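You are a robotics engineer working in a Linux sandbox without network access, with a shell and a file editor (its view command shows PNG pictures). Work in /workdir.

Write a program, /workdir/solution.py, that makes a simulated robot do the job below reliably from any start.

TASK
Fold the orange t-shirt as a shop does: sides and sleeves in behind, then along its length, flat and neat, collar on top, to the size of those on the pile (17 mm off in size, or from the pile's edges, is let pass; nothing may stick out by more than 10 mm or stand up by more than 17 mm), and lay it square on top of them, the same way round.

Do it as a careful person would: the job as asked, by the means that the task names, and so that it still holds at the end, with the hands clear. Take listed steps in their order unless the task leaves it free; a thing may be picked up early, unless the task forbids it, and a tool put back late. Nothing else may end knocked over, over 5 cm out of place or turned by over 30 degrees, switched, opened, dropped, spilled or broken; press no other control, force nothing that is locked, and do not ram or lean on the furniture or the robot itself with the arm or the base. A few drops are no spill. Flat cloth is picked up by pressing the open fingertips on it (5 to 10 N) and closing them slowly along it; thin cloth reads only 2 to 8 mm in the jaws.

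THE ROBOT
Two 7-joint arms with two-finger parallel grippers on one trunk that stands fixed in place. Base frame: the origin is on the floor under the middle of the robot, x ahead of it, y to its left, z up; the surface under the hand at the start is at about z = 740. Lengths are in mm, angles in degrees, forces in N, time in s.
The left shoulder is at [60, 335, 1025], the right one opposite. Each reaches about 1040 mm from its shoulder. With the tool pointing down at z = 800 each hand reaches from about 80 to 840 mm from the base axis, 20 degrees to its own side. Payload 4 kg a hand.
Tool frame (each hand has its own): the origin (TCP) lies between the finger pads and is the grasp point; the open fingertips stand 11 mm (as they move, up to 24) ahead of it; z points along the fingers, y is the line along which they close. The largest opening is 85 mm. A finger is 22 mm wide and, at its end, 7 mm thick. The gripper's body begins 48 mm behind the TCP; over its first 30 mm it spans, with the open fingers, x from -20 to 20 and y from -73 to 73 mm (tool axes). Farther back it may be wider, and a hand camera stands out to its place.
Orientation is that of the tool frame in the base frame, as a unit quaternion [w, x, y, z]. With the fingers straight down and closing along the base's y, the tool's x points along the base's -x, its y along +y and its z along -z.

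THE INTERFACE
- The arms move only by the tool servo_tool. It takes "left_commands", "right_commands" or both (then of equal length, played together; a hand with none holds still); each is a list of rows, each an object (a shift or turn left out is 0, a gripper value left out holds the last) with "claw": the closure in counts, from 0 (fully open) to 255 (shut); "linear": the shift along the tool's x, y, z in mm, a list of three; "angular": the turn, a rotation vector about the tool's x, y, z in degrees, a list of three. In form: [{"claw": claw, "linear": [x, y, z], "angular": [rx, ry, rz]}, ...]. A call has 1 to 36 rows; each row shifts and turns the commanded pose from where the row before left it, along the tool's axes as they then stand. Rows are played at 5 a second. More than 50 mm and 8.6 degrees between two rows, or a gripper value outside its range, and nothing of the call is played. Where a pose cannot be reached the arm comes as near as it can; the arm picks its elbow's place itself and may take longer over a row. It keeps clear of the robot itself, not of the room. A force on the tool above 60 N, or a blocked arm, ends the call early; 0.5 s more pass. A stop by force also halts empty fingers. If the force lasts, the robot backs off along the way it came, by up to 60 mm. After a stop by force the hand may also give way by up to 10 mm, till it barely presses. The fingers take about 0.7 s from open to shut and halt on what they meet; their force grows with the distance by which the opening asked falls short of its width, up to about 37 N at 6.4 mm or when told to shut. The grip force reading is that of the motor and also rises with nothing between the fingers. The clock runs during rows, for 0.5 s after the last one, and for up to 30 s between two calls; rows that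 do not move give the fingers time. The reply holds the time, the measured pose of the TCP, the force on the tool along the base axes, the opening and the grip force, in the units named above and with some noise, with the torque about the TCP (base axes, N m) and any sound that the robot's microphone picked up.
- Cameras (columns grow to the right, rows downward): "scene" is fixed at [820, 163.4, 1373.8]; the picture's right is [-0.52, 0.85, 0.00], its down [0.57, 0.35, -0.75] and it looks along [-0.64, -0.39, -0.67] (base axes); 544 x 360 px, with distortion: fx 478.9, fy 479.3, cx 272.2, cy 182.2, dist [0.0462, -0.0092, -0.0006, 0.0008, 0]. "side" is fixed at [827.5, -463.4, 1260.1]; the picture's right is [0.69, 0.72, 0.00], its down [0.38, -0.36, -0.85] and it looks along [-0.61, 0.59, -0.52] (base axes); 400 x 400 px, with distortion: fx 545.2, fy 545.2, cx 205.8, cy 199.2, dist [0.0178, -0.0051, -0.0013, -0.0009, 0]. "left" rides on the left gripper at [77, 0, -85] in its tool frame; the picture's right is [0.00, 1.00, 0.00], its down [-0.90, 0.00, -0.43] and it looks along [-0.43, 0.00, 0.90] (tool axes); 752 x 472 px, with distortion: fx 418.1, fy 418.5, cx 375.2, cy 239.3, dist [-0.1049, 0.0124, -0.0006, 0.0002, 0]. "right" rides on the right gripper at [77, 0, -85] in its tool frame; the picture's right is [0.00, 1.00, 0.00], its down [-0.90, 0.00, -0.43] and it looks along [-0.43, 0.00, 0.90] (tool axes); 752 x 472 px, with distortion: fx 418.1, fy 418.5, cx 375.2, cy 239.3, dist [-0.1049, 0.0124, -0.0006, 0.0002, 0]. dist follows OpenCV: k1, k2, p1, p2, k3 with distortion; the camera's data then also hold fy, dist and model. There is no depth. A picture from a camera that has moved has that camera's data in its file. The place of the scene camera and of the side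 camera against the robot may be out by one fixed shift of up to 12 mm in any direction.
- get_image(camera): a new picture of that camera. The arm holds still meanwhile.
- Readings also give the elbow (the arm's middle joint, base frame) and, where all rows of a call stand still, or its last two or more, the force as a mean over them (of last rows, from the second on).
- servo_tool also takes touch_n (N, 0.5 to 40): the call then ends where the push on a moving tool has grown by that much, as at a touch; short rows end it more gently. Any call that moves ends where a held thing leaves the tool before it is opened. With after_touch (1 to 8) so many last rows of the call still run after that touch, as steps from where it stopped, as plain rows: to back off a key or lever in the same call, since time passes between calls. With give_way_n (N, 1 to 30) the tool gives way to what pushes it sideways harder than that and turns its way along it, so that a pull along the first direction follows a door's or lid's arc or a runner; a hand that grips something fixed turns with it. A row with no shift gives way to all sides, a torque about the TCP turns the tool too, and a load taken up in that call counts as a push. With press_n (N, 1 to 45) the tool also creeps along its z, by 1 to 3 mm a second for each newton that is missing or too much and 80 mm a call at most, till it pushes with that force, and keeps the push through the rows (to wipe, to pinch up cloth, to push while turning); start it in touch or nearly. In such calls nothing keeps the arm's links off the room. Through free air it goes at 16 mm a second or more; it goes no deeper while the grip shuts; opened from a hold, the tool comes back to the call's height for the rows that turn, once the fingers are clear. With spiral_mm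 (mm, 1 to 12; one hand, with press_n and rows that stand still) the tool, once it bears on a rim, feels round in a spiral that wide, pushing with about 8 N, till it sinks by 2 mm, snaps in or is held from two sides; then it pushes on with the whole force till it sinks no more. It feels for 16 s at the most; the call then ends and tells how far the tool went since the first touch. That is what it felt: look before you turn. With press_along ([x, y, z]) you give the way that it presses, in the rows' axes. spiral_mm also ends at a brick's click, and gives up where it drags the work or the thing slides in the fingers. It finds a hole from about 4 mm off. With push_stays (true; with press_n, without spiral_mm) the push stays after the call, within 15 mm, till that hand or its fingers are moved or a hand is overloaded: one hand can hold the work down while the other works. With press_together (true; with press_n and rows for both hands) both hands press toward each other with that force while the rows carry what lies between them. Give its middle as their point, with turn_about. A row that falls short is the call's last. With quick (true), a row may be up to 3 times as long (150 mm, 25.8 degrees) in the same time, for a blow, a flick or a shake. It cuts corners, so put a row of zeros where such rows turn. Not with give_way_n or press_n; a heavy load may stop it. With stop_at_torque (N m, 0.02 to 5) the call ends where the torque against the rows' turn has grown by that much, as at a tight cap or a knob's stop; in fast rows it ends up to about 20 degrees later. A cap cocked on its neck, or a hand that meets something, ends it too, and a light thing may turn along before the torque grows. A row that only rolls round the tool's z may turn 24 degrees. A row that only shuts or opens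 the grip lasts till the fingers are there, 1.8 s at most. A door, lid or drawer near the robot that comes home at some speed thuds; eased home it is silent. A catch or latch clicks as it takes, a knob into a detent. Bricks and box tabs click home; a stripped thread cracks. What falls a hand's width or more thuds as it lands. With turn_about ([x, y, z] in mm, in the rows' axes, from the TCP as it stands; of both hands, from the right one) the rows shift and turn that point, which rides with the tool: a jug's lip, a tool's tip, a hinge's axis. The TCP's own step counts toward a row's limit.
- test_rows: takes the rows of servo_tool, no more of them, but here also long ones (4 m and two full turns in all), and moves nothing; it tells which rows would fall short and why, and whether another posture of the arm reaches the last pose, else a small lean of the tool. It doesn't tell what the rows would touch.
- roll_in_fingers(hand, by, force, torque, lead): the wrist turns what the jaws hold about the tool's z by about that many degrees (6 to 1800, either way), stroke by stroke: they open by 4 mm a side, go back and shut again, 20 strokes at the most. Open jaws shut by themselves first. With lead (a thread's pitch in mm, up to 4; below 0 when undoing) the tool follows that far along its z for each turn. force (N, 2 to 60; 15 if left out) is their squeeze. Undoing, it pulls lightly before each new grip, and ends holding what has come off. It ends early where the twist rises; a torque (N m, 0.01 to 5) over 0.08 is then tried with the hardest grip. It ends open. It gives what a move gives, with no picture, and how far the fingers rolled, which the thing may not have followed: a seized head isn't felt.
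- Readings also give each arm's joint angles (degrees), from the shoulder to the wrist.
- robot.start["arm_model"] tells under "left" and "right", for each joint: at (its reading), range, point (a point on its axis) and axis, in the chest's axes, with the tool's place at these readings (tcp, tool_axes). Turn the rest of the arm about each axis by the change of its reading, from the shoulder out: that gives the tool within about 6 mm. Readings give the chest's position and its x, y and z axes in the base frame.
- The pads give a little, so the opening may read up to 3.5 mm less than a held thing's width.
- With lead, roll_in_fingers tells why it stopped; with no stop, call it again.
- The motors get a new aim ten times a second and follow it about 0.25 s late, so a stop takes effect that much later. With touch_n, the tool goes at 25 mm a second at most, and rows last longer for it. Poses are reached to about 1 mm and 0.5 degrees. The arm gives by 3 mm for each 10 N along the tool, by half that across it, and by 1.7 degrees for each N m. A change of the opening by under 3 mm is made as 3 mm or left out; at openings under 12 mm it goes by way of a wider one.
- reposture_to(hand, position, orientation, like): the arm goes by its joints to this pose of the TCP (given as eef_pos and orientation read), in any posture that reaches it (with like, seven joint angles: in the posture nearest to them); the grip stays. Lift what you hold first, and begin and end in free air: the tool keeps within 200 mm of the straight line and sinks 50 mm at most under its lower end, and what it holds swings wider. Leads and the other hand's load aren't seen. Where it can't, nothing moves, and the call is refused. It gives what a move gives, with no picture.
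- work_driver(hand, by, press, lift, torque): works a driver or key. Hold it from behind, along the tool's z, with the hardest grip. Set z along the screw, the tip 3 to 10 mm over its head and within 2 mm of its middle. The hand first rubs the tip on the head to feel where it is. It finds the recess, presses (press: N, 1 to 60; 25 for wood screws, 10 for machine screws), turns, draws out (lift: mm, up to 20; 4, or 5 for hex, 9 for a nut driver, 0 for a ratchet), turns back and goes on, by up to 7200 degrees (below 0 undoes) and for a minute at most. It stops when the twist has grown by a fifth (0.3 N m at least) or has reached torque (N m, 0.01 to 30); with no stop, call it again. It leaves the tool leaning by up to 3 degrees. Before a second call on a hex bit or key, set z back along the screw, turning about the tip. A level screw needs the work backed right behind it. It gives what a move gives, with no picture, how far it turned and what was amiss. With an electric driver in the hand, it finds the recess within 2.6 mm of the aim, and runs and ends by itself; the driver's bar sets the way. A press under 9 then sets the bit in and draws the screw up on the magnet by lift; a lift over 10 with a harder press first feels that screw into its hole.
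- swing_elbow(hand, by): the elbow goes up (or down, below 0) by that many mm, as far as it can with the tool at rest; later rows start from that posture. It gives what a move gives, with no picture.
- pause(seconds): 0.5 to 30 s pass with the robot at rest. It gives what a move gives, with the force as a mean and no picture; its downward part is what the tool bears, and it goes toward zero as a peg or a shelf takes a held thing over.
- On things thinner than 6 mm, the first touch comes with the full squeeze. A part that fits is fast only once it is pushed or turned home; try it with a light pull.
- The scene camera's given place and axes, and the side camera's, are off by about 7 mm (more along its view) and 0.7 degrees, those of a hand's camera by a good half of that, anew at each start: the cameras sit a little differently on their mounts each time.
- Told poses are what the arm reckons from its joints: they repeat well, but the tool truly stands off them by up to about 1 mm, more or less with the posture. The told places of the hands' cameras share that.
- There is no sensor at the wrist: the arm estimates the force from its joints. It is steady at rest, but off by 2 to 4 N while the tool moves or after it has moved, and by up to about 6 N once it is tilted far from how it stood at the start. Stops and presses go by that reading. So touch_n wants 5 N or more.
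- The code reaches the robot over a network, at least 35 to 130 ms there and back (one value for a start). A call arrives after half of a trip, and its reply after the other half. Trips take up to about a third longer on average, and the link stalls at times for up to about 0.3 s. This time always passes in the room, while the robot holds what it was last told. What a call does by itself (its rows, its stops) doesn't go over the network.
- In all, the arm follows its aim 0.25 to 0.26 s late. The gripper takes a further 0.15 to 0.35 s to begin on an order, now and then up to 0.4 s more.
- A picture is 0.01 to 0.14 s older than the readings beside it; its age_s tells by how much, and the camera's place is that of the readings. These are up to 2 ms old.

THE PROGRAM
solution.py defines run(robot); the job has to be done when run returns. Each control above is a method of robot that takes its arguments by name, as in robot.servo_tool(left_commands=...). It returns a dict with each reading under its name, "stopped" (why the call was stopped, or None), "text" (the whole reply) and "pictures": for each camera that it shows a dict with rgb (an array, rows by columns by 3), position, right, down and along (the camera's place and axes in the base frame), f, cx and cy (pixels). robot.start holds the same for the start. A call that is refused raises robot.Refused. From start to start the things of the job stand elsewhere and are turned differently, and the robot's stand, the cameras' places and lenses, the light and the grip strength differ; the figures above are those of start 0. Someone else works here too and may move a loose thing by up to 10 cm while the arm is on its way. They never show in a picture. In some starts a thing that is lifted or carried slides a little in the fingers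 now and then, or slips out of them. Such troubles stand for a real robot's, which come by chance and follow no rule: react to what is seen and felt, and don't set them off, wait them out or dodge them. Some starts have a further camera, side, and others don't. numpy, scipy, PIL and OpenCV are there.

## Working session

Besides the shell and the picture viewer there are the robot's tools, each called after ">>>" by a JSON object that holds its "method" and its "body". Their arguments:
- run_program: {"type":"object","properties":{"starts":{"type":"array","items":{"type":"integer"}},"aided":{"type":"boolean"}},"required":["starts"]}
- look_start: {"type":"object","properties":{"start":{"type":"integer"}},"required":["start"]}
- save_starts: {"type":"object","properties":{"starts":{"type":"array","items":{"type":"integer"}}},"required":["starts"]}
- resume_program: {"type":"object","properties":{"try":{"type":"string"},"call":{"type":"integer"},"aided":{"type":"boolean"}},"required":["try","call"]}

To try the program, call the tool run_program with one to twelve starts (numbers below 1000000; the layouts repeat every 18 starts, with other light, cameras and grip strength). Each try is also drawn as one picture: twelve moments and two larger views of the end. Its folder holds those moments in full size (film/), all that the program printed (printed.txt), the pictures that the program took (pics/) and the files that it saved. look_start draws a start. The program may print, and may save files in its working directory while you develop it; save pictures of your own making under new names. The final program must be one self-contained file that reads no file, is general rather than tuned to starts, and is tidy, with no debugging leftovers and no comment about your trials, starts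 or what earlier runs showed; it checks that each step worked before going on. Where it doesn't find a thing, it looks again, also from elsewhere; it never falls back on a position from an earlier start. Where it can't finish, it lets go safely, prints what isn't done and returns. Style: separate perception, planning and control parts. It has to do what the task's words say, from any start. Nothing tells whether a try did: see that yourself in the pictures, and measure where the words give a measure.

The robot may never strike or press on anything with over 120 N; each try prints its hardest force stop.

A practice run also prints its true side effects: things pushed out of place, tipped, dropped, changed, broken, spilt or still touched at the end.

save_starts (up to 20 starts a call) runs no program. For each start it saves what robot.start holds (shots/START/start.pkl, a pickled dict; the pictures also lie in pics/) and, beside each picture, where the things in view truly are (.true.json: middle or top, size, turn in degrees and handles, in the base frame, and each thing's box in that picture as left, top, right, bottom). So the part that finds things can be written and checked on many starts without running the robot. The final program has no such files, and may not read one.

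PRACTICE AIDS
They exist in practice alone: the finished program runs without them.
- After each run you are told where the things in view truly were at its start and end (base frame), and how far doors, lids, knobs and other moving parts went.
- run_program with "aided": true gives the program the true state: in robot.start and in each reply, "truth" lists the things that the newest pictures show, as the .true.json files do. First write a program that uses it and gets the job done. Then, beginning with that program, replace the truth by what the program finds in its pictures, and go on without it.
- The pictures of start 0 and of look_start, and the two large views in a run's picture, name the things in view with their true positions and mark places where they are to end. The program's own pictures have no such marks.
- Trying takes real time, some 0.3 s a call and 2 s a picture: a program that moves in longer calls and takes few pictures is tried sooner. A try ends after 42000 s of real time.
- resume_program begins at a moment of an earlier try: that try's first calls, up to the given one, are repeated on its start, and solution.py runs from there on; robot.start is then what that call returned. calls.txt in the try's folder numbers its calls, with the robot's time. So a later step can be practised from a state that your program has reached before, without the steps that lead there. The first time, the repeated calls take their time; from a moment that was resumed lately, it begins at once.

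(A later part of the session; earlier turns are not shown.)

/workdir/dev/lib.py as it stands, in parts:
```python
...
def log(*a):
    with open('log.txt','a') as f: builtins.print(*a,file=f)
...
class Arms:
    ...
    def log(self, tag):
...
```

```bash
cd /workdir; cat dev/perc.py
```

```text
from scipy.optimize import least_squares

class View:
    """One hand-camera picture, with the camera's mounting error (shift in mm, turn in degrees) taken out."""

    def __init__(self, hand, picture, mount=None):
        self.hand, self.picture = hand, picture
        self.lens = np.array([[picture['f'], 0, picture['cx']], [0, picture.get('fy', picture['f']), picture['cy']], [0, 0, 1]])
        self.dist = np.array(picture.get('dist', np.zeros(5)), float)
        self.rgb = cv2.GaussianBlur(np.asarray(picture['rgb'], np.float32), (0, 0), 0.8)
        self.set_mount(np.zeros(6) if mount is None else mount)

    def set_mount(self, mount):
        told = np.array([self.picture[k] for k in ('right', 'down', 'along')], float).T
        self.position = np.array(self.picture['position'], float) + told @ mount[:3]
        self.axes = told @ turn(mount[3:])

    def rays(self, pixels):
        flat = cv2.undistortPointsIter(np.asarray(pixels, float).reshape(-1, 1, 2), self.lens, self.dist, None, None,
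                                       (cv2.TERM_CRITERIA_COUNT, 20, 0)).reshape(-1, 2)
        return np.column_stack([flat, np.ones(len(flat))])

    def on_plane(self, rays, z):
        ways = rays @ self.axes.T
        return (self.position + ways * ((z - self.position[2]) / np.minimum(ways[:, 2], -1e-3))[:, None])[:, :2]

    def pixels(self, points):
        local = (np.asarray(points, float).reshape(-1, 3) - self.position) @ self.axes
        return cv2.projectPoints(local, np.zeros(3), np.zeros(3), self.lens, self.dist)[0].reshape(-1, 2)

    def unhidden(self, pixels, rays):
        """Which points lie clear of the picture's border and of the hand's own open fingers."""
        height, width = self.rgb.shape[:2]
        inside = (pixels > 3).all(1) & (pixels < [width - 4, height - 4]).all(1)
        return inside & ~((rays[:, 1] > 0.09) & (np.abs(rays[:, 0]) > 0.27))

    def blobs(self, score, least=400):
        """The regions where score > 0: (rays of the outline, which of them are unhidden, filled mask)."""
        fine = (cv2.resize(score, None, fx=2, fy=2, interpolation=cv2.INTER_LINEAR) > 0).astype(np.uint8)
        fine = cv2.morphologyEx(fine, cv2.MORPH_OPEN, np.ones((5, 5), np.uint8))
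        for contour in cv2.findContours(fine, cv2.RETR_EXTERNAL, cv2.CHAIN_APPROX_NONE)[0]:
            if cv2.contourArea(contour) > 4 * least:
                pixels = (contour[::2, 0] - 0.5) / 2
                rays = self.rays(pixels)
                mask = cv2.fillPoly(np.zeros(score.shape, np.uint8), [np.round(pixels).astype(np.int32)], 1)
                yield rays, self.unhidden(pixels, rays), mask > 0

    def orange(self, z, near=None):
        """The outline of the orange cloth: the biggest orange region, or the one nearest to a place."""
        red, green, blue = np.moveaxis(self.rgb, 2, 0)
        best, best_rank = None, -np.inf
        for rays, seen, mask in self.blobs(np.minimum(red - 1.45 * green, 0.8 * green - blue + 4) - 2):
            outline = self.on_plane(rays, z)
            area = cv2.contourArea(outline.astype(np.float32))
            middle = outline.mean(0)
            if np.median(red[mask] / (green[mask] + 1)) < 1.65 or not 4e3 < area < 4e5 or not in_workspace(middle):
                continue
            rank = area if near is None else -np.linalg.norm(middle - near[:2])
            if rank > best_rank:
                best, best_rank = (rays, seen), rank
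        return best

    def pile(self, z):
        """The outline of the pile's top shirt: the biggest cool-coloured region, less what peeps out under it."""
        red, green, blue = np.moveaxis(self.rgb, 2, 0)
        cool = np.maximum(green, blue) - 1.2 * red - 4
        best, best_area = None, 0
        for rays, seen, mask in self.blobs(cool):
            outline = self.on_plane(rays, z)
            area = cv2.contourArea(outline.astype(np.float32))
            if max(best_area, 4e3) < area < 1.2e5 and in_workspace(outline.mean(0)):
                best, best_area = mask, area
        if best is None:
            return None
        hue = np.median((blue / (green + 1))[best & (cool > 0)])
        same = np.minimum(cool, 2 * (0.11 * green - np.abs(blue - hue * green)))
        same[cv2.erode(best.astype(np.uint8), np.ones((21, 21), np.uint8)) > 0] = 10
        same[cv2.dilate(best.astype(np.uint8), np.ones((7, 7), np.uint8)) == 0] = -10
        return max(self.blobs(same), key=lambda blob: blob[2].sum(), default=(None, None, None))[:2]

    def brightness_at(self, points):
        pixels = self.pixels(points).astype(np.float32)
        return cv2.remap(self.rgb.mean(2), pixels[None, :, 0], pixels[None, :, 1], cv2.INTER_LINEAR)[0]


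def in_workspace(point):
    return 150 < point[0] < 950 and abs(point[1]) < 680


@dataclass
class Frame:
    """A place on the table and a direction: u runs from hem or fold to collar, v to the left of it."""
    origin: np.ndarray
    yaw: float

    @property
    def u(self):
        return heading(self.yaw)

    @property
    def v(self):
        return heading(self.yaw + 90)

    def at(self, u, v, z=0.0):
        return np.array([self.origin[0], self.origin[1], z]) + self.u * u + self.v * v

    def local(self, points):
        return (np.asarray(points)[..., :2] - self.origin[:2]) @ np.array([self.u[:2], self.v[:2]]).T


# Half of a t-shirt's outline (u, v), as a first guess of proportions: hem corner, armpit, cuff bottom,
# cuff top, shoulder, neck point, two points of the neckline.
TEE = np.array([[0, 166], [261, 166], [247, 203], [338, 261], [404, 140], [432, 68], [446, 53], [435, 30], [431, 0]], float)


def whole(half):
    return np.vstack([half, half[-2::-1] * [1, -1]])


def gap_to(polygon, points):
    """Signed distance of points from a closed polygon's edges (above 0 outside)."""
    edge = np.roll(polygon, -1, 0) - polygon
    offset = points[:, None] - polygon
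    part = np.clip((offset * edge).sum(2) / np.maximum((edge * edge).sum(1), 1e-9), 0, 1)
    distance = np.linalg.norm(offset - part[..., None] * edge, axis=2).min(1)
    straddles = (offset[..., 1] < 0) != (offset[..., 1] < edge[:, 1])
    crossing = offset[..., 0] < edge[:, 0] * offset[..., 1] / np.where(edge[:, 1] == 0, 1e-9, edge[:, 1])
    return np.where((straddles & crossing).sum(1) % 2 == 1, -distance, distance)


def thinned(rays, seen, count=130):
    rays = rays[seen]
    return rays[::max(1, len(rays) // count)]


def place_outline(polygon, points, guesses):
    """The frame in which a known outline best matches outline points, and the mean miss."""
    def misses(p):
        return gap_to(polygon, Frame(p[:2], p[2]).local(points))
    starts = sorted(([*g.origin[:2], g.yaw] for g in guesses), key=lambda p: np.abs(misses(np.array(p))).mean())
    fits = [least_squares(misses, p, loss='soft_l1', f_scale=3.0, x_scale=[1, 1, 0.3], max_nfev=40) for p in starts[:3]]
    best = min(fits, key=lambda fit: fit.cost)
    return Frame(best.x[:2], wrap(best.x[2])), float(np.abs(best.fun).mean())


def survey_shirt(views, z):
    """Fits the open shirt's pattern and the cameras' mounting errors to its outline in several views."""
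    found = [(view, view.orange(z)) for view in views]
    found = [(view, thinned(*blob)) for view, blob in found if blob is not None and blob[1].sum() > 100]
    if len(found) < 2:
        return None
    points = np.vstack([view.on_plane(rays, z) for view, rays in found])
    hull = cv2.convexHull(points.astype(np.float32))
    moments, guess = cv2.moments(hull), cv2.moments(cv2.convexHull(whole(TEE).astype(np.float32)))
    scale = np.sqrt(moments['m00'] / guess['m00'])
    middle = np.array([moments['m10'], moments['m01']]) / moments['m00']
    reach = guess['m10'] / guess['m00'] * scale
    guesses = [Frame(middle - heading(yaw)[:2] * reach, yaw) for yaw in range(-180, 180, 15)]
    frame, _ = place_outline(whole(TEE * scale), points[::3], guesses)
    free = np.ones(TEE.shape, bool)
    free[0, 0] = free[-1, 1] = False
    spread = np.array([4, 4, 4, 0.4, 0.4, 0.4] * 2)

    def unpack(p):
        half = TEE * scale
        half[free] += p[15:]
        return Frame(p[:2], p[2]), dict(zip(HANDS, (p[3:15] * spread).reshape(2, 6))), half

    def misses(p):
        frame, mounts, half = unpack(p)
        for view, _ in found:
            view.set_mount(mounts[view.hand])
        local = frame.local(np.vstack([view.on_plane(rays, z) for view, rays in found]))
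        return np.concatenate([gap_to(whole(half), local), 1.5 * p[3:15], 0.3 * p[15:]])

    fit = least_squares(misses, np.concatenate([frame.origin, [frame.yaw], np.zeros(12 + free.sum())]),
                        loss='soft_l1', f_scale=1.5, max_nfev=15, ftol=1e-4)
    frame, mounts, half = unpack(fit.x)
    for view in views:
        view.set_mount(mounts[view.hand])
    return frame, half, mounts, float(np.abs(fit.fun[:len(points)]).mean())


@dataclass
class Block:
    """A folded shirt: its middle and direction, its size, and its outline in its own frame."""
    frame: Frame
    length: float
    width: float
    outline: np.ndarray


def block_of(outline, yaw=None):
    """Squares a folded shirt's outline by its long sides; with no yaw given, the notched end is the collar."""
    if yaw is None:
        _, (first, second), angle = cv2.minAreaRect(outline.astype(np.float32))
        guess = Frame(outline.mean(0), angle if first > second else angle + 90)
        local = guess.local(outline)
        middle = np.abs(local[:, 1]) < 0.08 * np.ptp(local[:, 1])
        notches = [(end * local[:, 0]).max() - (end * local[middle, 0]).max() for end in (1, -1)]
        yaw = guess.yaw + (0 if notches[0] > notches[1] else 180)
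    for _ in range(2):
        local = Frame(outline.mean(0), yaw).local(outline)
        low, high = local.min(0), local.max(0)
        along = np.abs(local[:, 0] - (low[0] + high[0]) / 2) < 0.36 * (high[0] - low[0])
        sides = [local[along & (side * (local[:, 1] - (low[1] + high[1]) / 2) > 0.3 * (high[1] - low[1]))] for side in (1, -1)]
        yaw += float(np.degrees(np.arctan(np.mean([np.polyfit(*s.T, 1)[0] if len(s) > 5 else 0 for s in sides]))))
    frame = Frame(outline.mean(0), wrap(yaw))
    local = frame.local(outline)
    low, high = local.min(0), local.max(0)
    frame = Frame(frame.at(*(low + high) / 2)[:2], frame.yaw)
    return Block(frame, *(high - low), frame.local(outline))


def height_by_stereo(first, second, block, heights):
    """The height at which two views agree best about the pattern on a folded shirt."""
    grid = np.array([block.frame.at(u, v) for u in np.linspace(-0.4, 0.4, 45) * block.length
                     for v in np.linspace(-0.38, 0.38, 40) * block.width])
    agreement = [np.corrcoef(first.brightness_at(grid + UP * z), second.brightness_at(grid + UP * z))[0, 1] for z in heights]
    return float(heights[int(np.nanargmax(agreement))]), float(np.nanmax(agreement))


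def clipped(polygon, side, near, far, length):
    """The part of an outline inside a fold line, which lies `near` from the middle at the hem and `far` at the collar."""
    beyond = side * polygon[:, 1] - (near + (far - near) * polygon[:, 0] / length)
    kept = []
    for a, b, over_a, over_b in zip(polygon, np.roll(polygon, -1, 0), beyond, np.roll(beyond, -1)):
        if over_a <= 0:
            kept.append(a)
        if over_a * over_b < 0:
            kept.append(a + (b - a) * over_a / (over_a - over_b))
    return np.array(kept)


def fit_folds(half, points, frame, folds):
    """Where the partly folded shirt lies and where its side folds run: (frame, {side: [at hem, at collar]}, mean miss)."""
    sides, length = list(folds), half[:, 0].max()

    def misses(p):
        polygon = whole(half)
        for side, fold in zip(sides, p[3:].reshape(-1, 2)):
            polygon = clipped(polygon, side, *fold, length)
        return np.concatenate([gap_to(polygon, Frame(p[:2], p[2]).local(points)), 0.02 * (p[3:] - first[3:])])

    first = np.concatenate([frame.origin[:2], [frame.yaw], *[folds[side] for side in sides]])
    fit = least_squares(misses, first, loss='soft_l1', f_scale=2.0, x_scale=[1, 1, 0.3] + [1, 1] * len(sides), max_nfev=60)
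    return Frame(fit.x[:2], fit.x[2]), dict(zip(sides, fit.x[3:].reshape(-1, 2))), float(np.abs(fit.fun[:len(points)]).mean())


def extent(polygon, axis, at):
    """How far an outline reaches along one axis (least, most) where the other coordinate is `at`."""
    a, b = polygon, np.roll(polygon, -1, 0)
    other = 1 - axis
    crosses = (a[:, other] < at) != (b[:, other] < at)
    a, b = a[crosses], b[crosses]
    hits = a[:, axis] + (b[:, axis] - a[:, axis]) * (at - a[:, other]) / (b[:, other] - a[:, other])
    return float(hits.min()), float(hits.max())
```

```bash
cd /workdir; cat dev/job3.py
```

```text
def in_reach(hand, pose, far=718.0, near=275.0):
    """The pose, with its lean changed as little as needed to keep the wrist within the arm's range."""
    for _ in range(60):
        stretch = pose.stretch(hand)
        if near <= stretch <= far:
            break
        home = (SHOULDER[hand] - (pose.tcp - pose.axes[:, 2] * WRIST)) * [1, 1, 0]
        pose = replace(pose, lean=pose.lean + home / np.linalg.norm(home) * (0.7 if stretch > far else -0.7))
    return pose

class Job:
    def __init__(self, robot):
        self.A = Arms(robot); self.mounts = {h: np.zeros(6) for h in HANDS}

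    def view(self, hand):
        return View(hand, self.A.pic(hand)[0], self.mounts[hand])

    def survey(self):
        A = self.A; views = []
        stages = [{'left': Pose(V(380, 200, 1180), 0, width=85), 'right': Pose(V(380, -280, 1180), 0, width=85)},
                  {'left': Pose(V(470, 200, 1150), 90, V(0, 15, 0)), 'right': Pose(V(470, -300, 1150), -90, V(0, -15, 0))},
                  {'left': Pose(V(620, 170, 1160), 180, V(-15, 0, 0)), 'right': Pose(V(620, -230, 1160), -180, V(-15, 0, 0))}]
        for st in stages:
            A.go(st); views += [self.view(h) for h in HANDS]
        self.frame, self.half, self.mounts, miss = survey_shirt(views, 742)
        log('SURVEY', self.frame, repr(self.half), repr(self.mounts), miss)
        pts = []
        for v in views:
            b = v.pile(772)
            if b is not None and b[0] is not None: pts.append(v.on_plane(b[0][b[1]], 772))
        pts = np.vstack(pts); self.pile_at = (pts.min(0) + pts.max(0)) / 2; self.pile_left = np.percentile(pts[:, 1], 99)

    def look_pose(self, hand, at, height=420):
        return in_reach(hand, Pose(V(at[0] + 0.24 * height, at[1], TABLE + height), 180 * SIDE[hand], V(-15, 0, 0), 85))

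    def park(self, hand):
        return Pose(V(480, SIDE[hand] * 400, 1050), 180 * SIDE[hand], width=85)

    def look(self, hand, at, height=420):
        other = 'left' if hand == 'right' else 'right'
        up = {h: self.A.pose(h).moved(UP * max(0, 930 - self.A.pose(h).tip[2])) for h in HANDS}
        up = {h: in_reach(h, p) for h, p in up.items()}
        if any(self.A.pose(h).tip[2] < 920 for h in HANDS): self.A.go(up)
        for h in HANDS:
            q = self.A.reply[h + '_joint angles']
            if abs(q[2]) > 35 or q[1] < 5: self.A.reposture(h, self.park(h))
        self.A.go({hand: self.look_pose(hand, at, height), other: self.park(other)}, tag='look')
        return self.view(hand)

    def refit(self, folds):
        v = self.look('left', self.frame.at(225, 0))
        rays, seen = v.orange(745)
        self.frame, self.folds, miss = fit_folds(self.half, v.on_plane(thinned(rays, seen, 300), 745), self.frame, folds)
        print('FOLDS', self.frame.origin, '%.1f' % self.frame.yaw, self.folds, '%.1f' % miss); log('FOLDS', self.frame, self.folds, miss)

    def pinch(self, grips, out, w, press=8, above=9, approach=True, tries=3):
        """grips: hand -> Pose of the inner finger's face on the cloth."""
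        A = self.A
        outs = out if isinstance(out, dict) else {h: out for h in grips}
        across = {h: g.axes[:, 1] * np.sign(g.axes[:, 1] @ outs[h]) for h, g in grips.items()}
        at = {h: g.moved(across[h] * w / 2, width=w) for h, g in grips.items()}
        back = lambda d: {h: p.moved(-p.axes[:, 2] * d) for h, p in at.items()}
        if approach:
            if not A.go({h: in_reach(h, p.moved(UP * 150)) for h, p in at.items()}, back(50), tag='over'): A.go(back(50), tag='over')
        else: A.go(back(30), step=15, tag='over')
        A.go(back(above - 2), step=25, tag='down')
        rows = {}
        for h, p in at.items():
            ws = np.linspace(w, 0, int(round(w / 6)) + 1)
            rows[h] = [{}] * 5 + [{'claw': claw_for(b), 'linear': (p.axes.T @ (-across[h] * (a - b) / 2)).tolist()} for a, b in zip(ws, ws[1:])] + [{'linear': [0, 0.01, 0]}] * 2
        A.send('pinch', rows, press_n=press)
        print('PINCH', {h: '%.1f z%.1f' % (A.width(h), A.pose(h).tip[2]) for h in grips})
        empty = [h for h in grips if A.width(h) < 0.8]
        if empty and tries > 1:
            A.pic(*empty)
            A.go({h: A.pose(h).moved(UP * 25, width=w) for h in empty}, step=12)
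            self.pinch({h: grips[h].moved(-outs[h] * 5) for h in empty}, out, w + 8, press + 1, above, False, tries - 1)

    def arc(self, hand, start, way, D, rise, end_z, N, lean, power):
        path = []
        for k in range(1, N + 1):
            s = (1 - np.cos(np.pi * k / N)) / 2 * 0.7 + 0.3 * k / N
            tip = start.tip + way * D * s
            tip[2] = start.tip[2] + rise * max(np.sin(np.pi * s), 0) ** power + (end_z - start.tip[2]) * s
            path.append(in_reach(hand, Pose(tip, start.yaw, start.lean + way * lean * max(0, (s - 0.4) / 0.6))))
        return path

    def release(self, hands, way, w=16):
        out = {}
        for h in hands:
            p = self.A.pose(h)
            out[h] = [in_reach(h, p.moved(way * a + UP * b, width=w)) for a, b in [(0, 1), (0, 2), (0, 3), (10, 6), (24, 16), (36, 45), (36, 90)]]
        self.A.follow(out, 'release')

    def fold_side(self, s, vf, goal=None):
        A = self.A; F = self.frame; G = goal or F
        far, near = ('left', 'right') if s > 0 else ('right', 'left')
        poly = whole(self.half); depth = 26
        us = {near: 25.0, far: self.half[3, 0] - 14}
        edge = {h: extent(poly, 1, u)[1] for h, u in us.items()}
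        self.pinch({h: Pose(F.at(us[h], s * (edge[h] - depth), TABLE + 2), F.yaw + 180 * SIDE[h], F.v * s * 1) for h in us}, F.v * s, depth + 14)
        start = {h: A.pose(h) for h in us}; paths = {h: [] for h in us}
        if goal is not None:
            loc = {h: F.local(start[h].tip) for h in us}
            n = int(np.ceil(max(np.linalg.norm(G.at(*loc[h])[:2] - start[h].tip[:2]) for h in us) / 22)) + 1
            for k in range(1, n + 1):
                q = (1 - np.cos(np.pi * k / n)) / 2
                M = Frame(F.origin + (G.origin - F.origin) * q, F.yaw + (G.yaw - F.yaw) * q)
                for h in us: paths[h].append(Pose(M.at(*loc[h], TABLE + 10), M.yaw + 180 * SIDE[h]))
            A.follow(paths, 'drag')
            start = {h: p[-1] for h, p in paths.items()}
        for h in us:
            fold = vf[0] + (vf[1] - vf[0]) * us[h] / 446
            D = 2 * (edge[h] - depth - 4 - fold) + (5 if h == near else -6)
            paths[h] = self.arc(h, replace(start[h], lean=np.zeros(3)), -G.v * s, D, 0.37 * D, TABLE + (16 if h == near else 20), 12, 22, 0.55)
        A.follow(paths, 'fold')
        self.release(us, -G.v * s)
        self.frame = G

    def fold_length(self, depth, tilt, leaf):
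        A = self.A; F = self.frame; poly = whole(self.half); Lh = self.half[:, 0].max()
        grips = {}
        for h in HANDS:
            s = SIDE[h]; v = s * (self.folds[s][1] - 20); u = extent(poly, 0, v)[1]
            grips[h] = Pose(F.at(u - depth, v, TABLE + 4), F.yaw + 270 * s, F.v * s * 6).tipped(F.u, tilt)
            while grips[h].moved(F.u * (depth + 20) / 2 + UP * 30).stretch(h) > 726: grips[h] = grips[h].tipped(F.v * s, 1)
        self.pinch(grips, F.u, depth + 20, press=9, above=12)
        A.pic('left', 'right')
        start = {h: A.pose(h) for h in HANDS}
        D = 2 * (430 - depth - 4 - (Lh - leaf + 8)) + 9 + 16 + 30
        paths = {h: self.arc(h, start[h], -F.u, D, 0.40 * D, TABLE + 24, 20, 22, 0.8) for h in HANDS}
        A.follow(paths, 'fold')
        self.release(HANDS, -F.u, 20)
        self.pack = Block(Frame(F.at(100, 0)[:2], F.yaw + 180), 0, 0, None)

    def see_pack(self, hand='right', z=752):
        v = self.look(hand, self.pack.frame.origin, 330)
        rays, seen = v.orange(z)
        self.pack = P = block_of(v.on_plane(rays, z), self.pack.frame.yaw)
        print('PACK', P.frame.origin, '%.1f  %.0f x %.0f' % (P.frame.yaw, P.length, P.width), seen.all()); log('PACK', P.frame, P.length, P.width)
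        self.A.pic('scene', 'side')

    def see_pile(self):
        v = self.look('right', self.pile_at, 330)
        self.pile = P = block_of(v.on_plane(v.pile(772)[0], 772))
        print('PILE', P.frame.origin, '%.1f  %.0f x %.0f' % (P.frame.yaw, P.length, P.width)); log('PILE', P.frame, P.length, P.width)

    def turn_pack(self, depth, tilt, arm=160):
        A = self.A; P = self.pack; F = P.frame; h = 'left'
        ahead = wrap(F.yaw + 180); u0 = extent(P.outline, 0, 0)[0]
        A.go({'right': self.park('right')})
        self.pinch({h: Pose(F.at(u0 + depth, 0, TABLE + 8), ahead + 90, -F.u * tilt)}, -F.u, depth + 14, above=24)
        p = A.pose(h); z = TABLE + 18
        pull = max(0.0, 405 + 2 * arm - p.tip[0]); n = int(pull / 25) + 2
        path = [in_reach(h, Pose(p.tip * [1, 1, 0] + UP * z + heading(ahead) * pull * k / n, p.yaw)) for k in range(1, n + 1)]
        pivot = path[-1].tip - heading(ahead) * arm
        for a in np.linspace(ahead, 180, 25)[1:]:
            path.append(in_reach(h, Pose(pivot + heading(a) * arm + heading(a - 90) * 10 + V(0, 10, 0), p.yaw + a - ahead)))
        path += [path[-1].moved(V(-10 * k, 0, 0)) for k in (1, 2)]
        A.follow({h: path}, 'tow')
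        self.release([h], V(-1, 0, 0), depth + 5)
        self.pack.frame = Frame(path[-1].tip[:2] + [95, 0], 0.0)

    def hold(self, h, M, v, z, beta, alpha):
        base = Pose(M.at(0, v, z), M.yaw + 180 * SIDE[h], -M.u * beta)
        best = None
        for a in sorted(np.arange(-10, 56, 1.0), key=lambda a: abs(a - alpha)):
            p = base.tipped(M.v * SIDE[h], a); s = p.stretch(h); bad = max(s - 716, 270 - s, 0)
            if best is None or bad < best[0] - 1e-6: best = (bad, p)
            if bad == 0: break
        return best

    def carry(self, depth, tilt, alpha, sag, du, rise=110):
        A = self.A; P = self.pack; F = P.frame; T = self.pile.frame; top = 782
        end = Frame(T.at(du, 0)[:2], T.yaw); half = P.width / 2 - depth
        beta = {'right': 0, 'left': next((b for b in range(0, 40, 2) if all(self.hold('left', end, half - s / 2, z, b, alpha)[0] == 0 for s, z in ((sag, top + rise), (0, top + 10)))), 40)}
        edges = dict(zip(('right', 'left'), extent(P.outline, 1, du)))
        print('BETA', beta['left'], np.round(list(edges.values())))
        grips = {h: self.hold(h, Frame(F.at(du + beta[h] / 5, 0)[:2], F.yaw), edges[h] - SIDE[h] * depth, TABLE + 9 + 0.18 * beta[h], beta[h], tilt)[1] for h in HANDS}
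        self.pinch(grips, {h: F.v * SIDE[h] for h in HANDS}, depth + 14, press=9, above=20)
        A.pic('left', 'right', 'scene', 'side')
        loc = {h: F.local(A.pose(h).tip) for h in HANDS}
        def stage(M, z, floor):
            q = np.clip((z - floor - 10) / 45, 0, 1)
            return {h: self.hold(h, Frame(M.at(loc[h][0], 0)[:2], M.yaw), loc[h][1] - SIDE[h] * sag / 2 * q, z, beta[h], tilt + (alpha - tilt) * (q if floor == TABLE else 1))[1] for h in HANDS}
        A.go(*[stage(F, z, TABLE) for z in np.linspace(750, top + rise, 11)[1:]], tag='lift'); A.pic('scene', 'side', 'left', 'right')
        n = int(np.linalg.norm(T.origin - F.origin) / 25) + 2
        over = [Frame(F.origin + (T.origin - F.origin) * q, F.yaw + (T.yaw - F.yaw) * q) for q in (1 - np.cos(np.linspace(0, np.pi, n + 1)[1:])) / 2]
        A.go(*[stage(M, top + rise, TABLE) for M in over], tag='carry'); A.pic('scene', 'side')
        A.go(*[stage(T, z, top) for z in np.linspace(top + rise, top + 11, 11)[1:]], tag='lay'); A.pic('scene', 'side', 'left', 'right')
        print('WIDTHS', A.width('left'), A.width('right'))
        A.follow({h: [in_reach(h, A.pose(h).moved(T.v * SIDE[h] * a + UP * b, width=22)) for a, b in [(0, 2), (0, 4), (0, 6), (10, 10), (24, 18), (40, 45), (40, 90)]] for h in HANDS}, 'release')
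        self.pack.frame = T
        A.go({'left': Pose(V(420, 0, 980), 180)})
        self.see_pack('right', 792)

def run(robot):
    J = Job(robot); A = J.A
    key = int(round(robot.start['left_eef_pos'][0]))
    sh, tw, ca = {434: ((36, 3.5, 230), (36, 7), (32, 9, 30, 25, 0)), 484: ((36, 3.5, 230), (32, 7), (32, 9, 20, 0, 0)), 498: ((36, 3.5, 230), (36, 7), (38, 8, 35, 40, 0)), 497: ((36, 3.5, 230), (36, 7), (38, 8, 35, 40, 0)),
                  441: ((40, 3, 230), (36, 7), (32, 9, 35, 25, 15)), 512: ((40, 3, 230), (36, 7), (38, 8, 30, 15, 15)), 469: ((36, 3, 230), (40, 6), (26, 10, 35, 45, 8))}.get(key, ((36, 3.5, 230), (36, 7), (32, 9, 30, 25, 0)))
    J.survey(); J.see_pile(); F = J.frame
    hem_x = max(min(F.at(0, s * 166)[0] for s in (1, -1)), 290)
    yc = max(0.0, J.pile_left + 185)
    s = -1 if F.at(200, 0)[1] > yc else 1
    G = Frame(V(hem_x, yc), 0.0)
    print(sh, tw, ca)
    J.fold_side(s, (90, 90), G)
    J.refit({s: (91, 91)})
    J.fold_side(-s, 90 + 0.7 * (90 - J.folds[s]))
    J.refit({s: J.folds[s], -s: (91, 91)})
    J.fold_length(*sh)
    J.see_pack()
    J.turn_pack(*tw)
    J.see_pack()
    J.carry(*ca)
```

View /workdir/view/a.png

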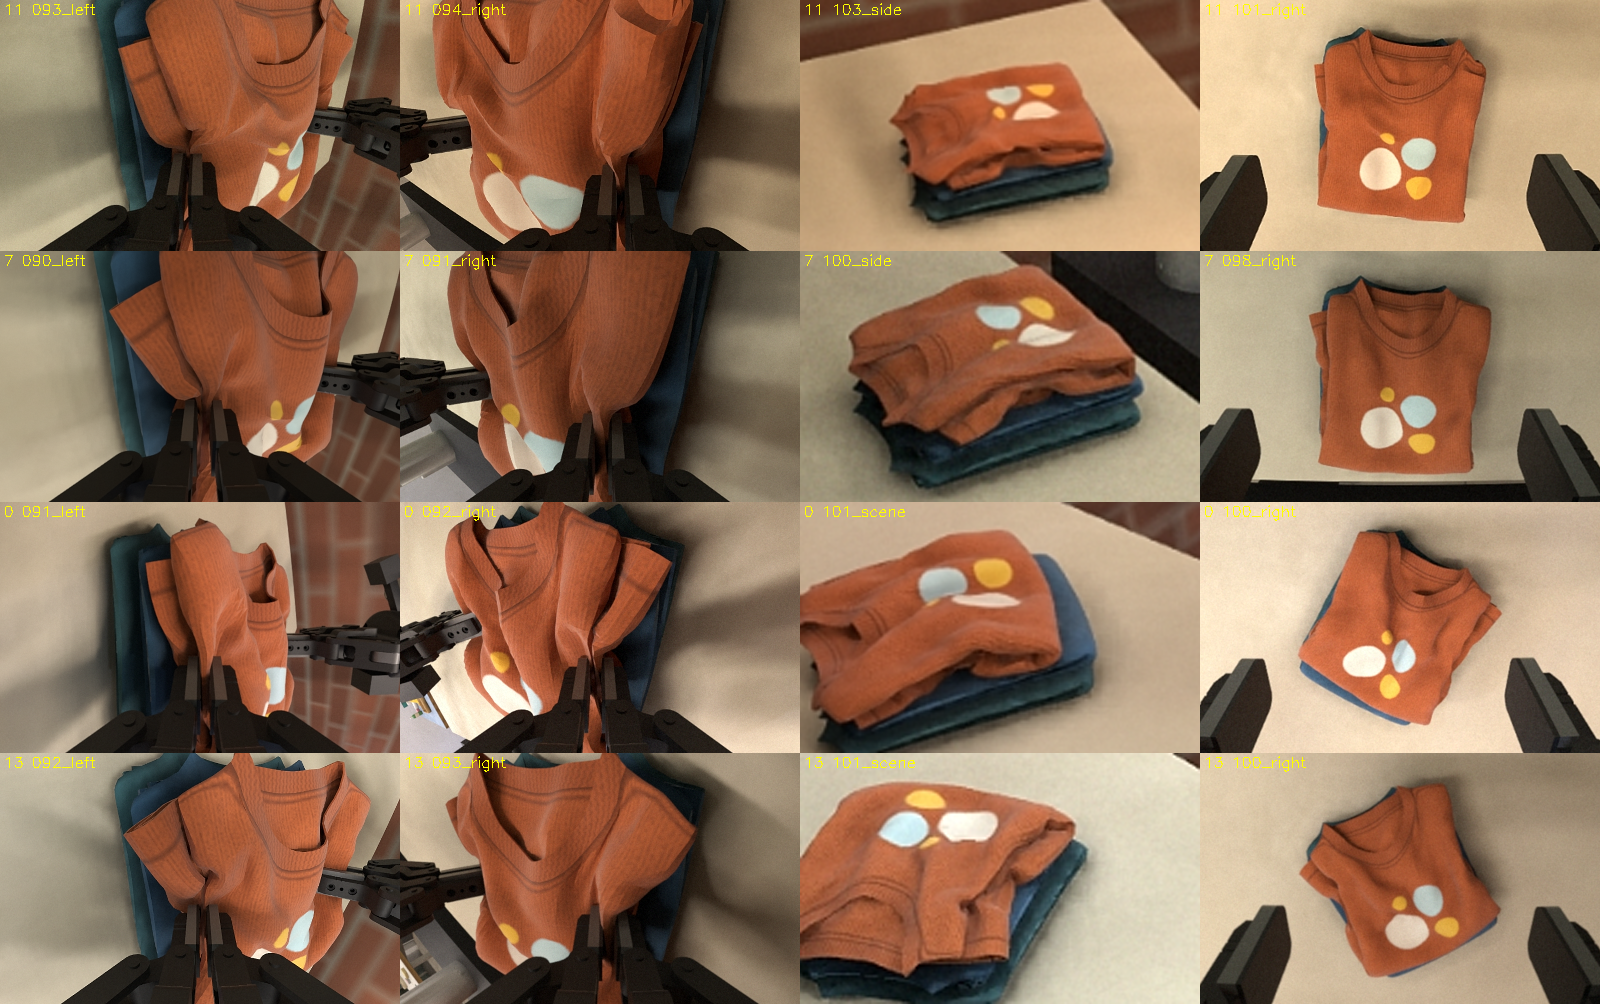

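```bash
cd /workdir; cat dev/rows.py; ls runs/007_start7/pics | tail -40; python3 dev/rows.py 007 400 11,7,0,13 'pinch:-1:side|scene,lift:0:side|scene,carry:0:side|scene,lay:0:side|scene' 4
```

```text
"""rows.py RUN width 'start,...' 'tag:k:cam,...' : for each start, the first picture of cam after the k-th call with that tag (k may be negative)"""
import sys,glob,re; sys.path.insert(0,'/workdir/dev')
from cm import crop; from mont import mont
import numpy as np, cv2
def pick(run,tag,k,cams):
    L=[l.split() for l in open(f'{run}/log.txt') if l.startswith('[')]
    at=[i for i,l in enumerate(L) if l[1]==tag]
    try: i=at[k]
    except IndexError: return None
    best=None
    for cam in cams.split('|'):
        seen=sum(1 for l in L[:i] if l[1]=='pic' and l[2]==cam)
        fs=[f for f in sorted(glob.glob(f'{run}/pics/*_{cam}.png')) if not f.split('/')[-1].startswith('000')]
        if seen<len(fs):
            im=crop(fs[seen],W)
            if im is None: continue
            b,g,r=np.moveaxis(im.astype(float),2,0); a=(r>1.6*g).sum()
            if best is None or a>best[0]: best=(a,im)
W=int(sys.argv[2]); spec=[s.split(':') for s in sys.argv[4].split(',')]; ims=[]
for s in sys.argv[3].split(','):
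    for t,k,c in spec:
        im=pick(f'/workdir/runs/{sys.argv[1]}_start{s}',t,int(k),c); ims.append(im if im is not None else np.zeros((50,80,3),np.uint8))
mont(ims,int(sys.argv[5]) if len(sys.argv)>5 else len(spec),'/workdir/view/a.png',W)
068_right.json
068_right.png
069_scene.json
069_scene.png
070_side.json
070_side.png
075_left.json
075_left.png
076_right.json
076_right.png
077_scene.json
077_scene.png
078_side.json
078_side.png
080_scene.json
080_scene.png
081_side.json
081_side.png
082_left.json
082_left.png
083_right.json
083_right.png
085_scene.json
085_scene.png
086_side.json
086_side.png
088_scene.json
088_scene.png
089_side.json
089_side.png
090_left.json
090_left.png
091_right.json
091_right.png
098_right.json
098_right.png
099_scene.json
099_scene.png
100_side.json
100_side.png
```

View /workdir/view/a.png

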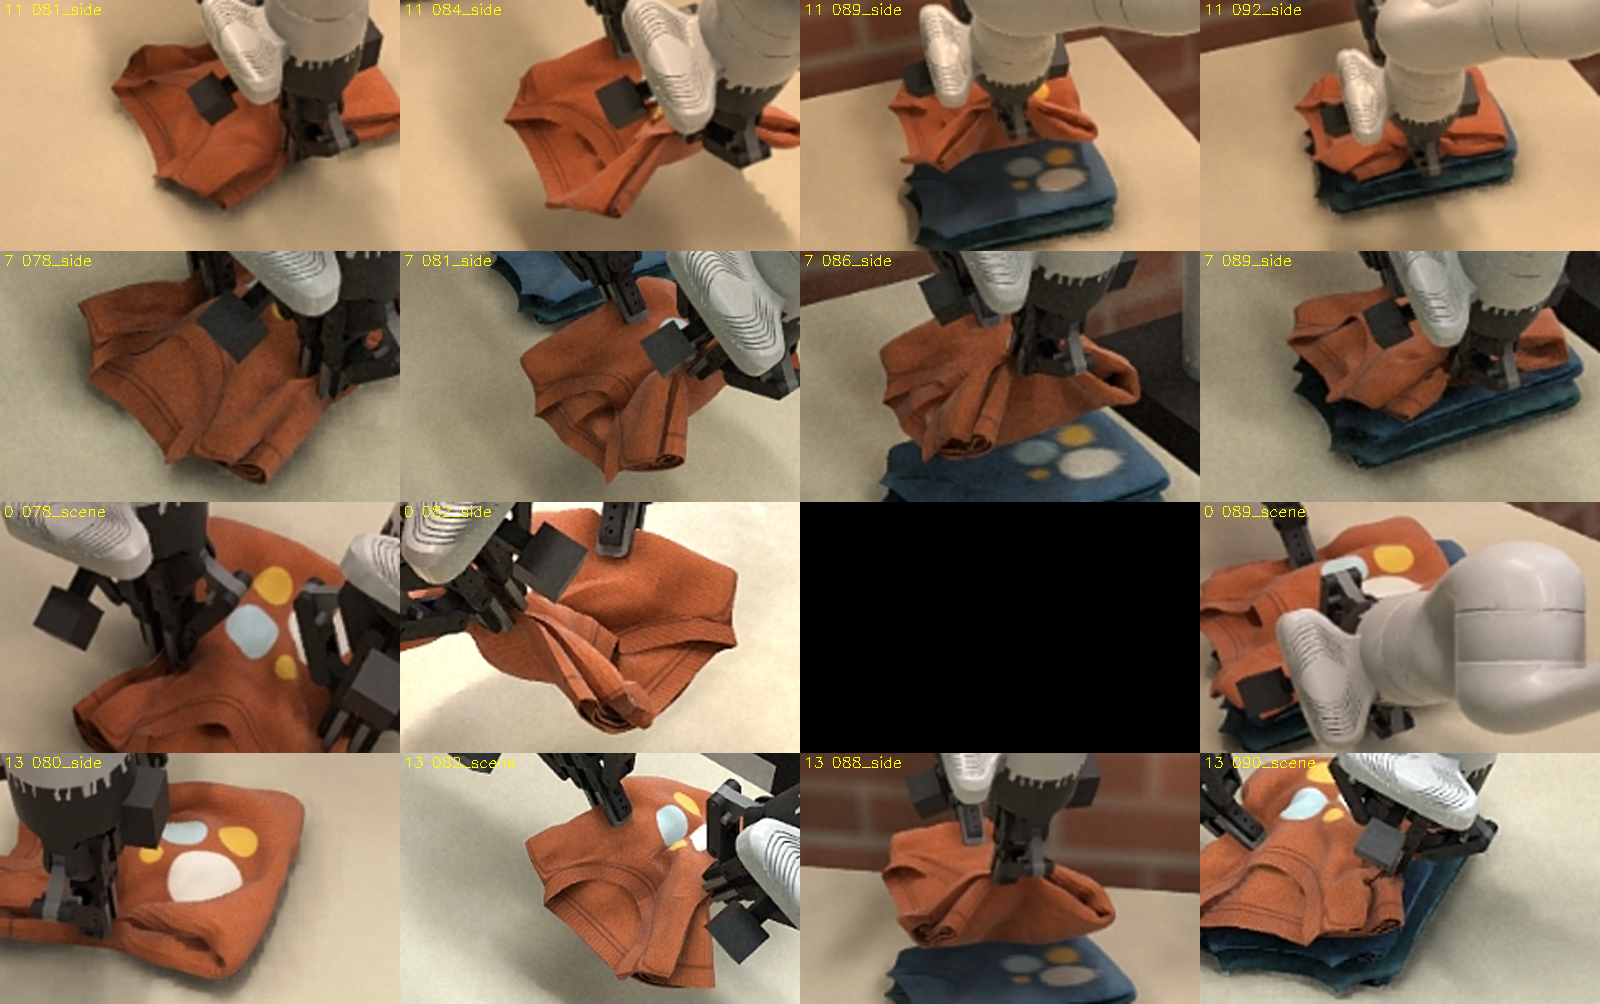

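```bash
cd /workdir; python3 dev/rows.py 007 530 11,7,13 'release:-2:right,release:-1:right,release:-1:side|scene' 3; grep TRUTH runs/007_start11/log.txt | tail -3; python3 -c "
import json,glob
f=sorted(glob.glob('shots/11/pics/*.true.json'))[-1]; print(f); print(open(f).read()[:2500])"; tail -30 runs/007_start11/printed.txt; ls runs/007_start11 runs/007_start11/film
```

```text
      TRUTH top 821.0 mid [497.0, -473.0, 795.0] neck [603.0, -488.0, 783.0] own [[583, -435, 791], [581, -499, 792], [503, -524, 787], [523, -506, 800]] corners [[396, -547, 800], [584, -562, 795], [600, -399, 796], [420, -373, 789]]
      TRUTH top 822.0 mid [497.0, -473.0, 796.0] neck [604.0, -487.0, 783.0] own [[583, -435, 791], [581, -499, 792], [504, -532, 796], [523, -508, 802]] corners [[394, -547, 798], [589, -561, 792], [605, -399, 793], [418, -373, 787]]
      TRUTH top 822.0 mid [497.0, -473.0, 796.0] neck [604.0, -487.0, 783.0] own [[583, -435, 791], [581, -499, 792], [504, -532, 796], [523, -508, 802]] corners [[394, -547, 798], [589, -561, 792], [605, -399, 793], [418, -373, 787]]
shots/11/pics/000_side.true.json
{"time_s": 0.0, "things": [{"name": "orange t-shirt", "centre": [528.0, 53.0, 742.0], "corners": [[296.0, 219.0, 742.0], [297.0, -114.0, 742.0], [644.0, -199.0, 743.0], [641.0, 306.0, 743.0]], "top_z": 749.0, "own_corners": [[297.0, -114.0, 742.0], [296.0, 219.0, 742.0], [641.0, 306.0, 743.0], [644.0, -199.0, 743.0]], "lies_open": 1.0, "neck": [731.0, 54.0, 742.0], "box": [43, 217, 325, 406]}, {"name": "folded blue t-shirt", "centre": [503.0, -468.0, 771.0], "size": [189.0, 229.0, 21.0], "yaw": -96.0, "tilt": 0, "foot_top_z": [761.0, 782.0], "box": [46, 127, 143, 179]}, {"name": "folded teal t-shirt", "centre": [513.0, -470.0, 750.0], "size": [189.0, 229.0, 21.0], "yaw":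 -99.0, "tilt": 0, "foot_top_z": [738.0, 762.0], "box": [46, 155, 141, 188]}]}
PILE [ 504.5 -466.3] -5.3  217 x 177
(36, 3.5, 230) (36, 7) (32, 9, 30, 25, 0)
PINCH {'left': '2.9 z742.0', 'right': '3.6 z742.8'}
FOLDS [293.2   4.2] -0.5 {-1: array([101.1,  87.8])} 0.9
PINCH {'right': '3.6 z742.7', 'left': '3.9 z741.9'}
FOLDS [289.2   1.6] 0.7 {-1: array([97.4, 89.6]), 1: array([81.3, 90.1])} 0.9
PINCH {'left': '6.5 z744.2', 'right': '5.2 z744.7'}
PACK [374.9  -0.6] -178.7  229 x 189 True
PINCH {'left': '3.9 z744.9'}
PACK [469.6  32. ] 2.1  232 x 191 True
BETA 0 [-93.  95.]
PINCH {'left': '3.1 z746.5', 'right': '3.6 z749.0'}
WIDTHS 2.3 3.6
PACK [ 507.7 -467.3] -4.6  222 x 190 True
runs/007_start11:
calls.txt
film
film.png
log.txt
pics
printed.txt
solution.py

runs/007_start11/film:
00_0s.png
01_11s.png
02_29s.png
03_42s.png
04_62s.png
05_74s.png
06_99s.png
07_118s.png
08_134s.png
09_137s.png
10_155s.png
11_158s.png
```

View /workdir/view/a.png

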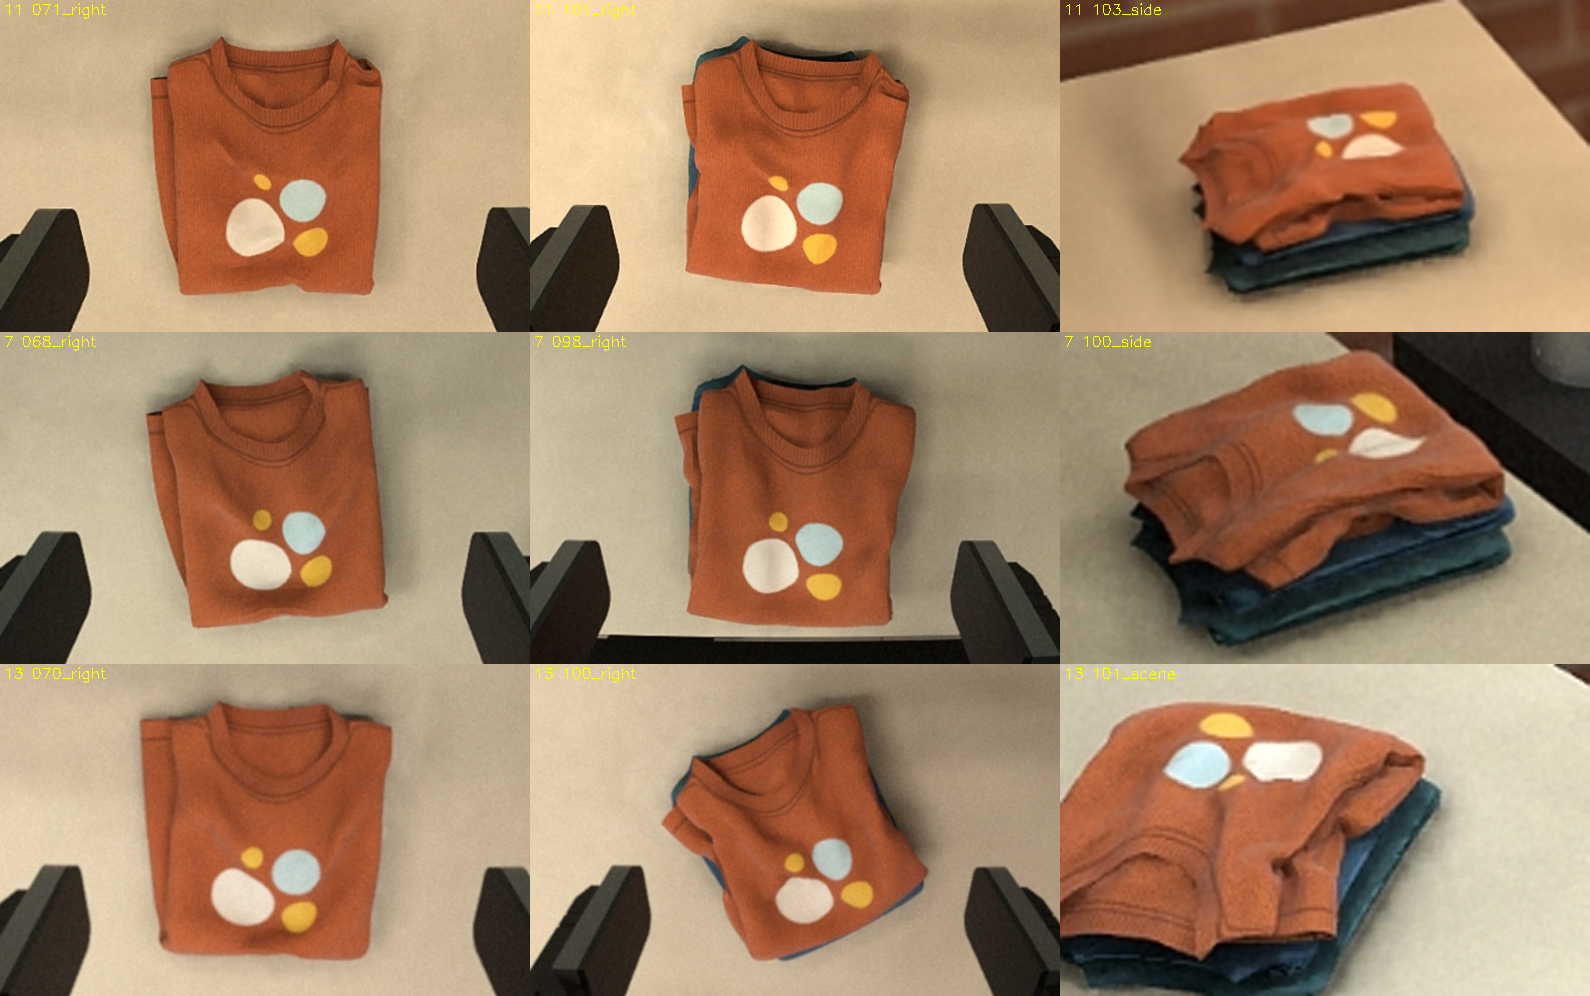

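```bash
cd /workdir; cat > dev/heights.py <<'E'
import sys,re,glob
for run in sorted(glob.glob(f'/workdir/runs/{sys.argv[1]}_start*')):
    tag=None; out=[]; last=None
    for l in open(run+'/log.txt'):
        if l.startswith('[') and l.split()[1]!='pic': tag=l.split()[1]
        m=re.search(r'TRUTH top ([\d.]+) mid \[(.*?)\] neck \[(.*?)\]',l)
        if m and tag=='look':
            top=float(m[1]); mid=eval(m[2]); base=782 if mid[2]>785 else 740
            s='%d/%d'%(top-base,mid[2]-base)
            if (s,mid)!=last: out.append(s)
            last=(s,mid)
    print(run.split('/')[-1],' '.join(out)); 
    print('   ',' | '.join(l.strip() for l in open(run+'/printed.txt') if l.startswith(('FOLDS','PACK'))))
E
python3 dev/heights.py 007; python3 dev/heights.py 006
```

```text
007_start0 9/2 20/4 21/7 38/12 36/12 45/16
    FOLDS [289.3  -4.5] 1.0 {1: array([93.5, 82.8])} 1.3 | FOLDS [287.2 -14.6] 1.8 {1: array([98.2, 84.5]), -1: array([89.1, 96. ])} 1.1 | PACK [380.9  -8.8] 178.0  212 x 195 True | PACK [464.5  12. ] 0.5  213 x 193 True | PACK [ 450.6 -533.2] -29.3  207 x 193 False
007_start11 9/2 19/4 22/6 39/13 37/13 40/14
    FOLDS [293.2   4.2] -0.5 {-1: array([101.1,  87.8])} 0.9 | FOLDS [289.2   1.6] 0.7 {-1: array([97.4, 89.6]), 1: array([81.3, 90.1])} 0.9 | PACK [374.9  -0.6] -178.7  229 x 189 True | PACK [469.6  32. ] 2.1  232 x 191 True | PACK [ 507.7 -467.3] -4.6  222 x 190 True
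007_start13 8/2 21/4 22/7 38/13 36/13 51/15
    FOLDS [292.2   9.9] -2.5 {-1: array([96.5, 80.3])} 0.8 | FOLDS [289.    8.9] -1.6 {-1: array([98. , 81.1]), 1: array([83.8, 95. ])} 0.8 | PACK [375.    8.3] -178.6  224 x 196 True | PACK [470.   37.2] -0.7  217 x 197 True | PACK [ 542.3 -475.4] 26.9  210 x 199 False
007_start16 11/2 21/4 24/7 37/13 39/13 74/17
    FOLDS [302.8   5.4] -0.9 {-1: array([100.5,  84. ])} 0.6 | FOLDS [300.2   5.1] -0.4 {-1: array([99.7, 85.3]), 1: array([81.8, 90.8])} 0.8 | PACK [386.6  -0.4] -177.6  223 x 190 True | PACK [466.3  30.5] 2.2  222 x 195 True | PACK [ 544.9 -324.9] -44.1  226 x 224 False
007_start3 8/2 20/4 22/6 40/13 39/12 52/15
    FOLDS [282.8  -7.1] 1.5 {-1: array([82.8, 92.4])} 1.4 | FOLDS [281.4  -8.3] 2.1 {-1: array([82.2, 90.7]), 1: array([96.2, 92.5])} 1.2 | PACK [396.5   1.6] -178.0  214 x 184 True | PACK [486.8  35.2] 0.1  227 x 182 True | PACK [ 415.9 -453.2] 10.9  195 x 243 False
007_start7 8/2 21/4 22/7 38/13 40/13 47/15
    FOLDS [289.6  56. ] -0.6 {-1: array([97.3, 85.3])} 0.8 | FOLDS [285.8  52.8] 0.5 {-1: array([93.8, 86.8]), 1: array([85.3, 90.2])} 0.9 | PACK [366.5  53. ] -175.9  222 x 191 True | PACK [466.4 101.1] 8.5  223 x 189 True | PACK [ 358.4 -229.7] -3.9  222 x 196 True
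006_start0 9/2 18/4 23/7 38/13 37/13 54/14
    FOLDS [247.2  -5.8] 0.9 {1: array([94.5, 84.6])} 1.0 | FOLDS [244.1  -6.4] 0.3 {1: array([92.5, 86.6]), -1: array([93.2, 81.3])} 1.1 | PACK [354.2  -3.7] -177.8  210 x 189 True | PACK [354.7  -3.7] 1.5  212 x 188 False | PACK [ 420.4 -185.1] -41.6  322 x 170 False | PACK [ 415.1 -148.3] -53.2  334 x 182 False
006_start11 9/2 19/4 25/7 39/12 37/12 58/14
    FOLDS [292.    0.7] 0.0 {-1: array([97.1, 85.8])} 1.2 | FOLDS [289.4   2. ] 0.3 {-1: array([94.7, 87.6]), 1: array([85.1, 85.8])} 0.9 | PACK [388.9   2.7] -178.4  217 x 185 True | PACK [388.5   2.4] 1.6  222 x 185 False | PACK [ 507.  -196.3] -47.7  328 x 193 False | PACK [ 501.3 -184.7] -54.6  335 x 208 False
006_start13 8/2 20/4 30/7 29/7 54/14 74/28
    FOLDS [273.6   7.4] -1.3 {-1: array([96.8, 80.8])} 0.8 | FOLDS [270.4   3.8] -0.3 {-1: array([92.9, 82.2]), 1: array([86. , 89.5])} 0.9 | PACK [470.6   6.6] -177.4  396 x 184 False | PACK [450.7  18.3] 25.2  336 x 211 False | PACK [ 535.1 -363.1] 31.4  346 x 198 False | PACK [ 536.5 -357.7] 33.2  347 x 195 True
006_start16 11/2 21/4 23/7 36/12 36/12 33/11 32/10
    FOLDS [300.2   4.2] -0.4 {-1: array([99. , 81.3])} 0.9 | FOLDS [296.2  -2.9] 1.4 {-1: array([94.7, 83. ]), 1: array([89.1, 84. ])} 0.9 | PACK [397.7  -1.8] -178.0  218 x 189 True | PACK [459.5  27. ] 3.2  215 x 190 True | PACK [ 560.3 -363.9] -23.2  232 x 219 False | PACK [ 562.1 -364.2] -23.3  233 x 218 False
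006_start3 8/2 20/4 21/7 36/13 38/13 67/18
    FOLDS [249.5   3.7] -0.8 {-1: array([91.7, 81. ])} 0.9 | FOLDS [247.3   5.4] -0.5 {-1: array([93.8, 81.4]), 1: array([88.7, 91.7])} 0.9 | PACK [352.3   5.7] -179.0  218 x 191 True | PACK [347.4   5.2] 4.3  223 x 187 False | PACK [ 422.1 -153.6] -22.6  201 x 204 False | PACK [ 433.4 -106.6] -44.5  253 x 213 False
006_start7 8/2 20/4 24/7 49/14 41/13 110/34
    FOLDS [250.5  55.4] -1.0 {-1: array([101.3,  78.1])} 0.9 | FOLDS [247.   51.7] 0.2 {-1: array([98.4, 79.5]), 1: array([81.8, 88.4])} 0.7 | PACK [350.6  53.9] -172.9  218 x 189 True | PACK [479.7  70.3] -16.7  226 x 192 True | PACK [ 516.8 -151.4] -26.1  161 x 229 True | PACK [ 529.7 -163.8] -43.7  192 x 225 False
```

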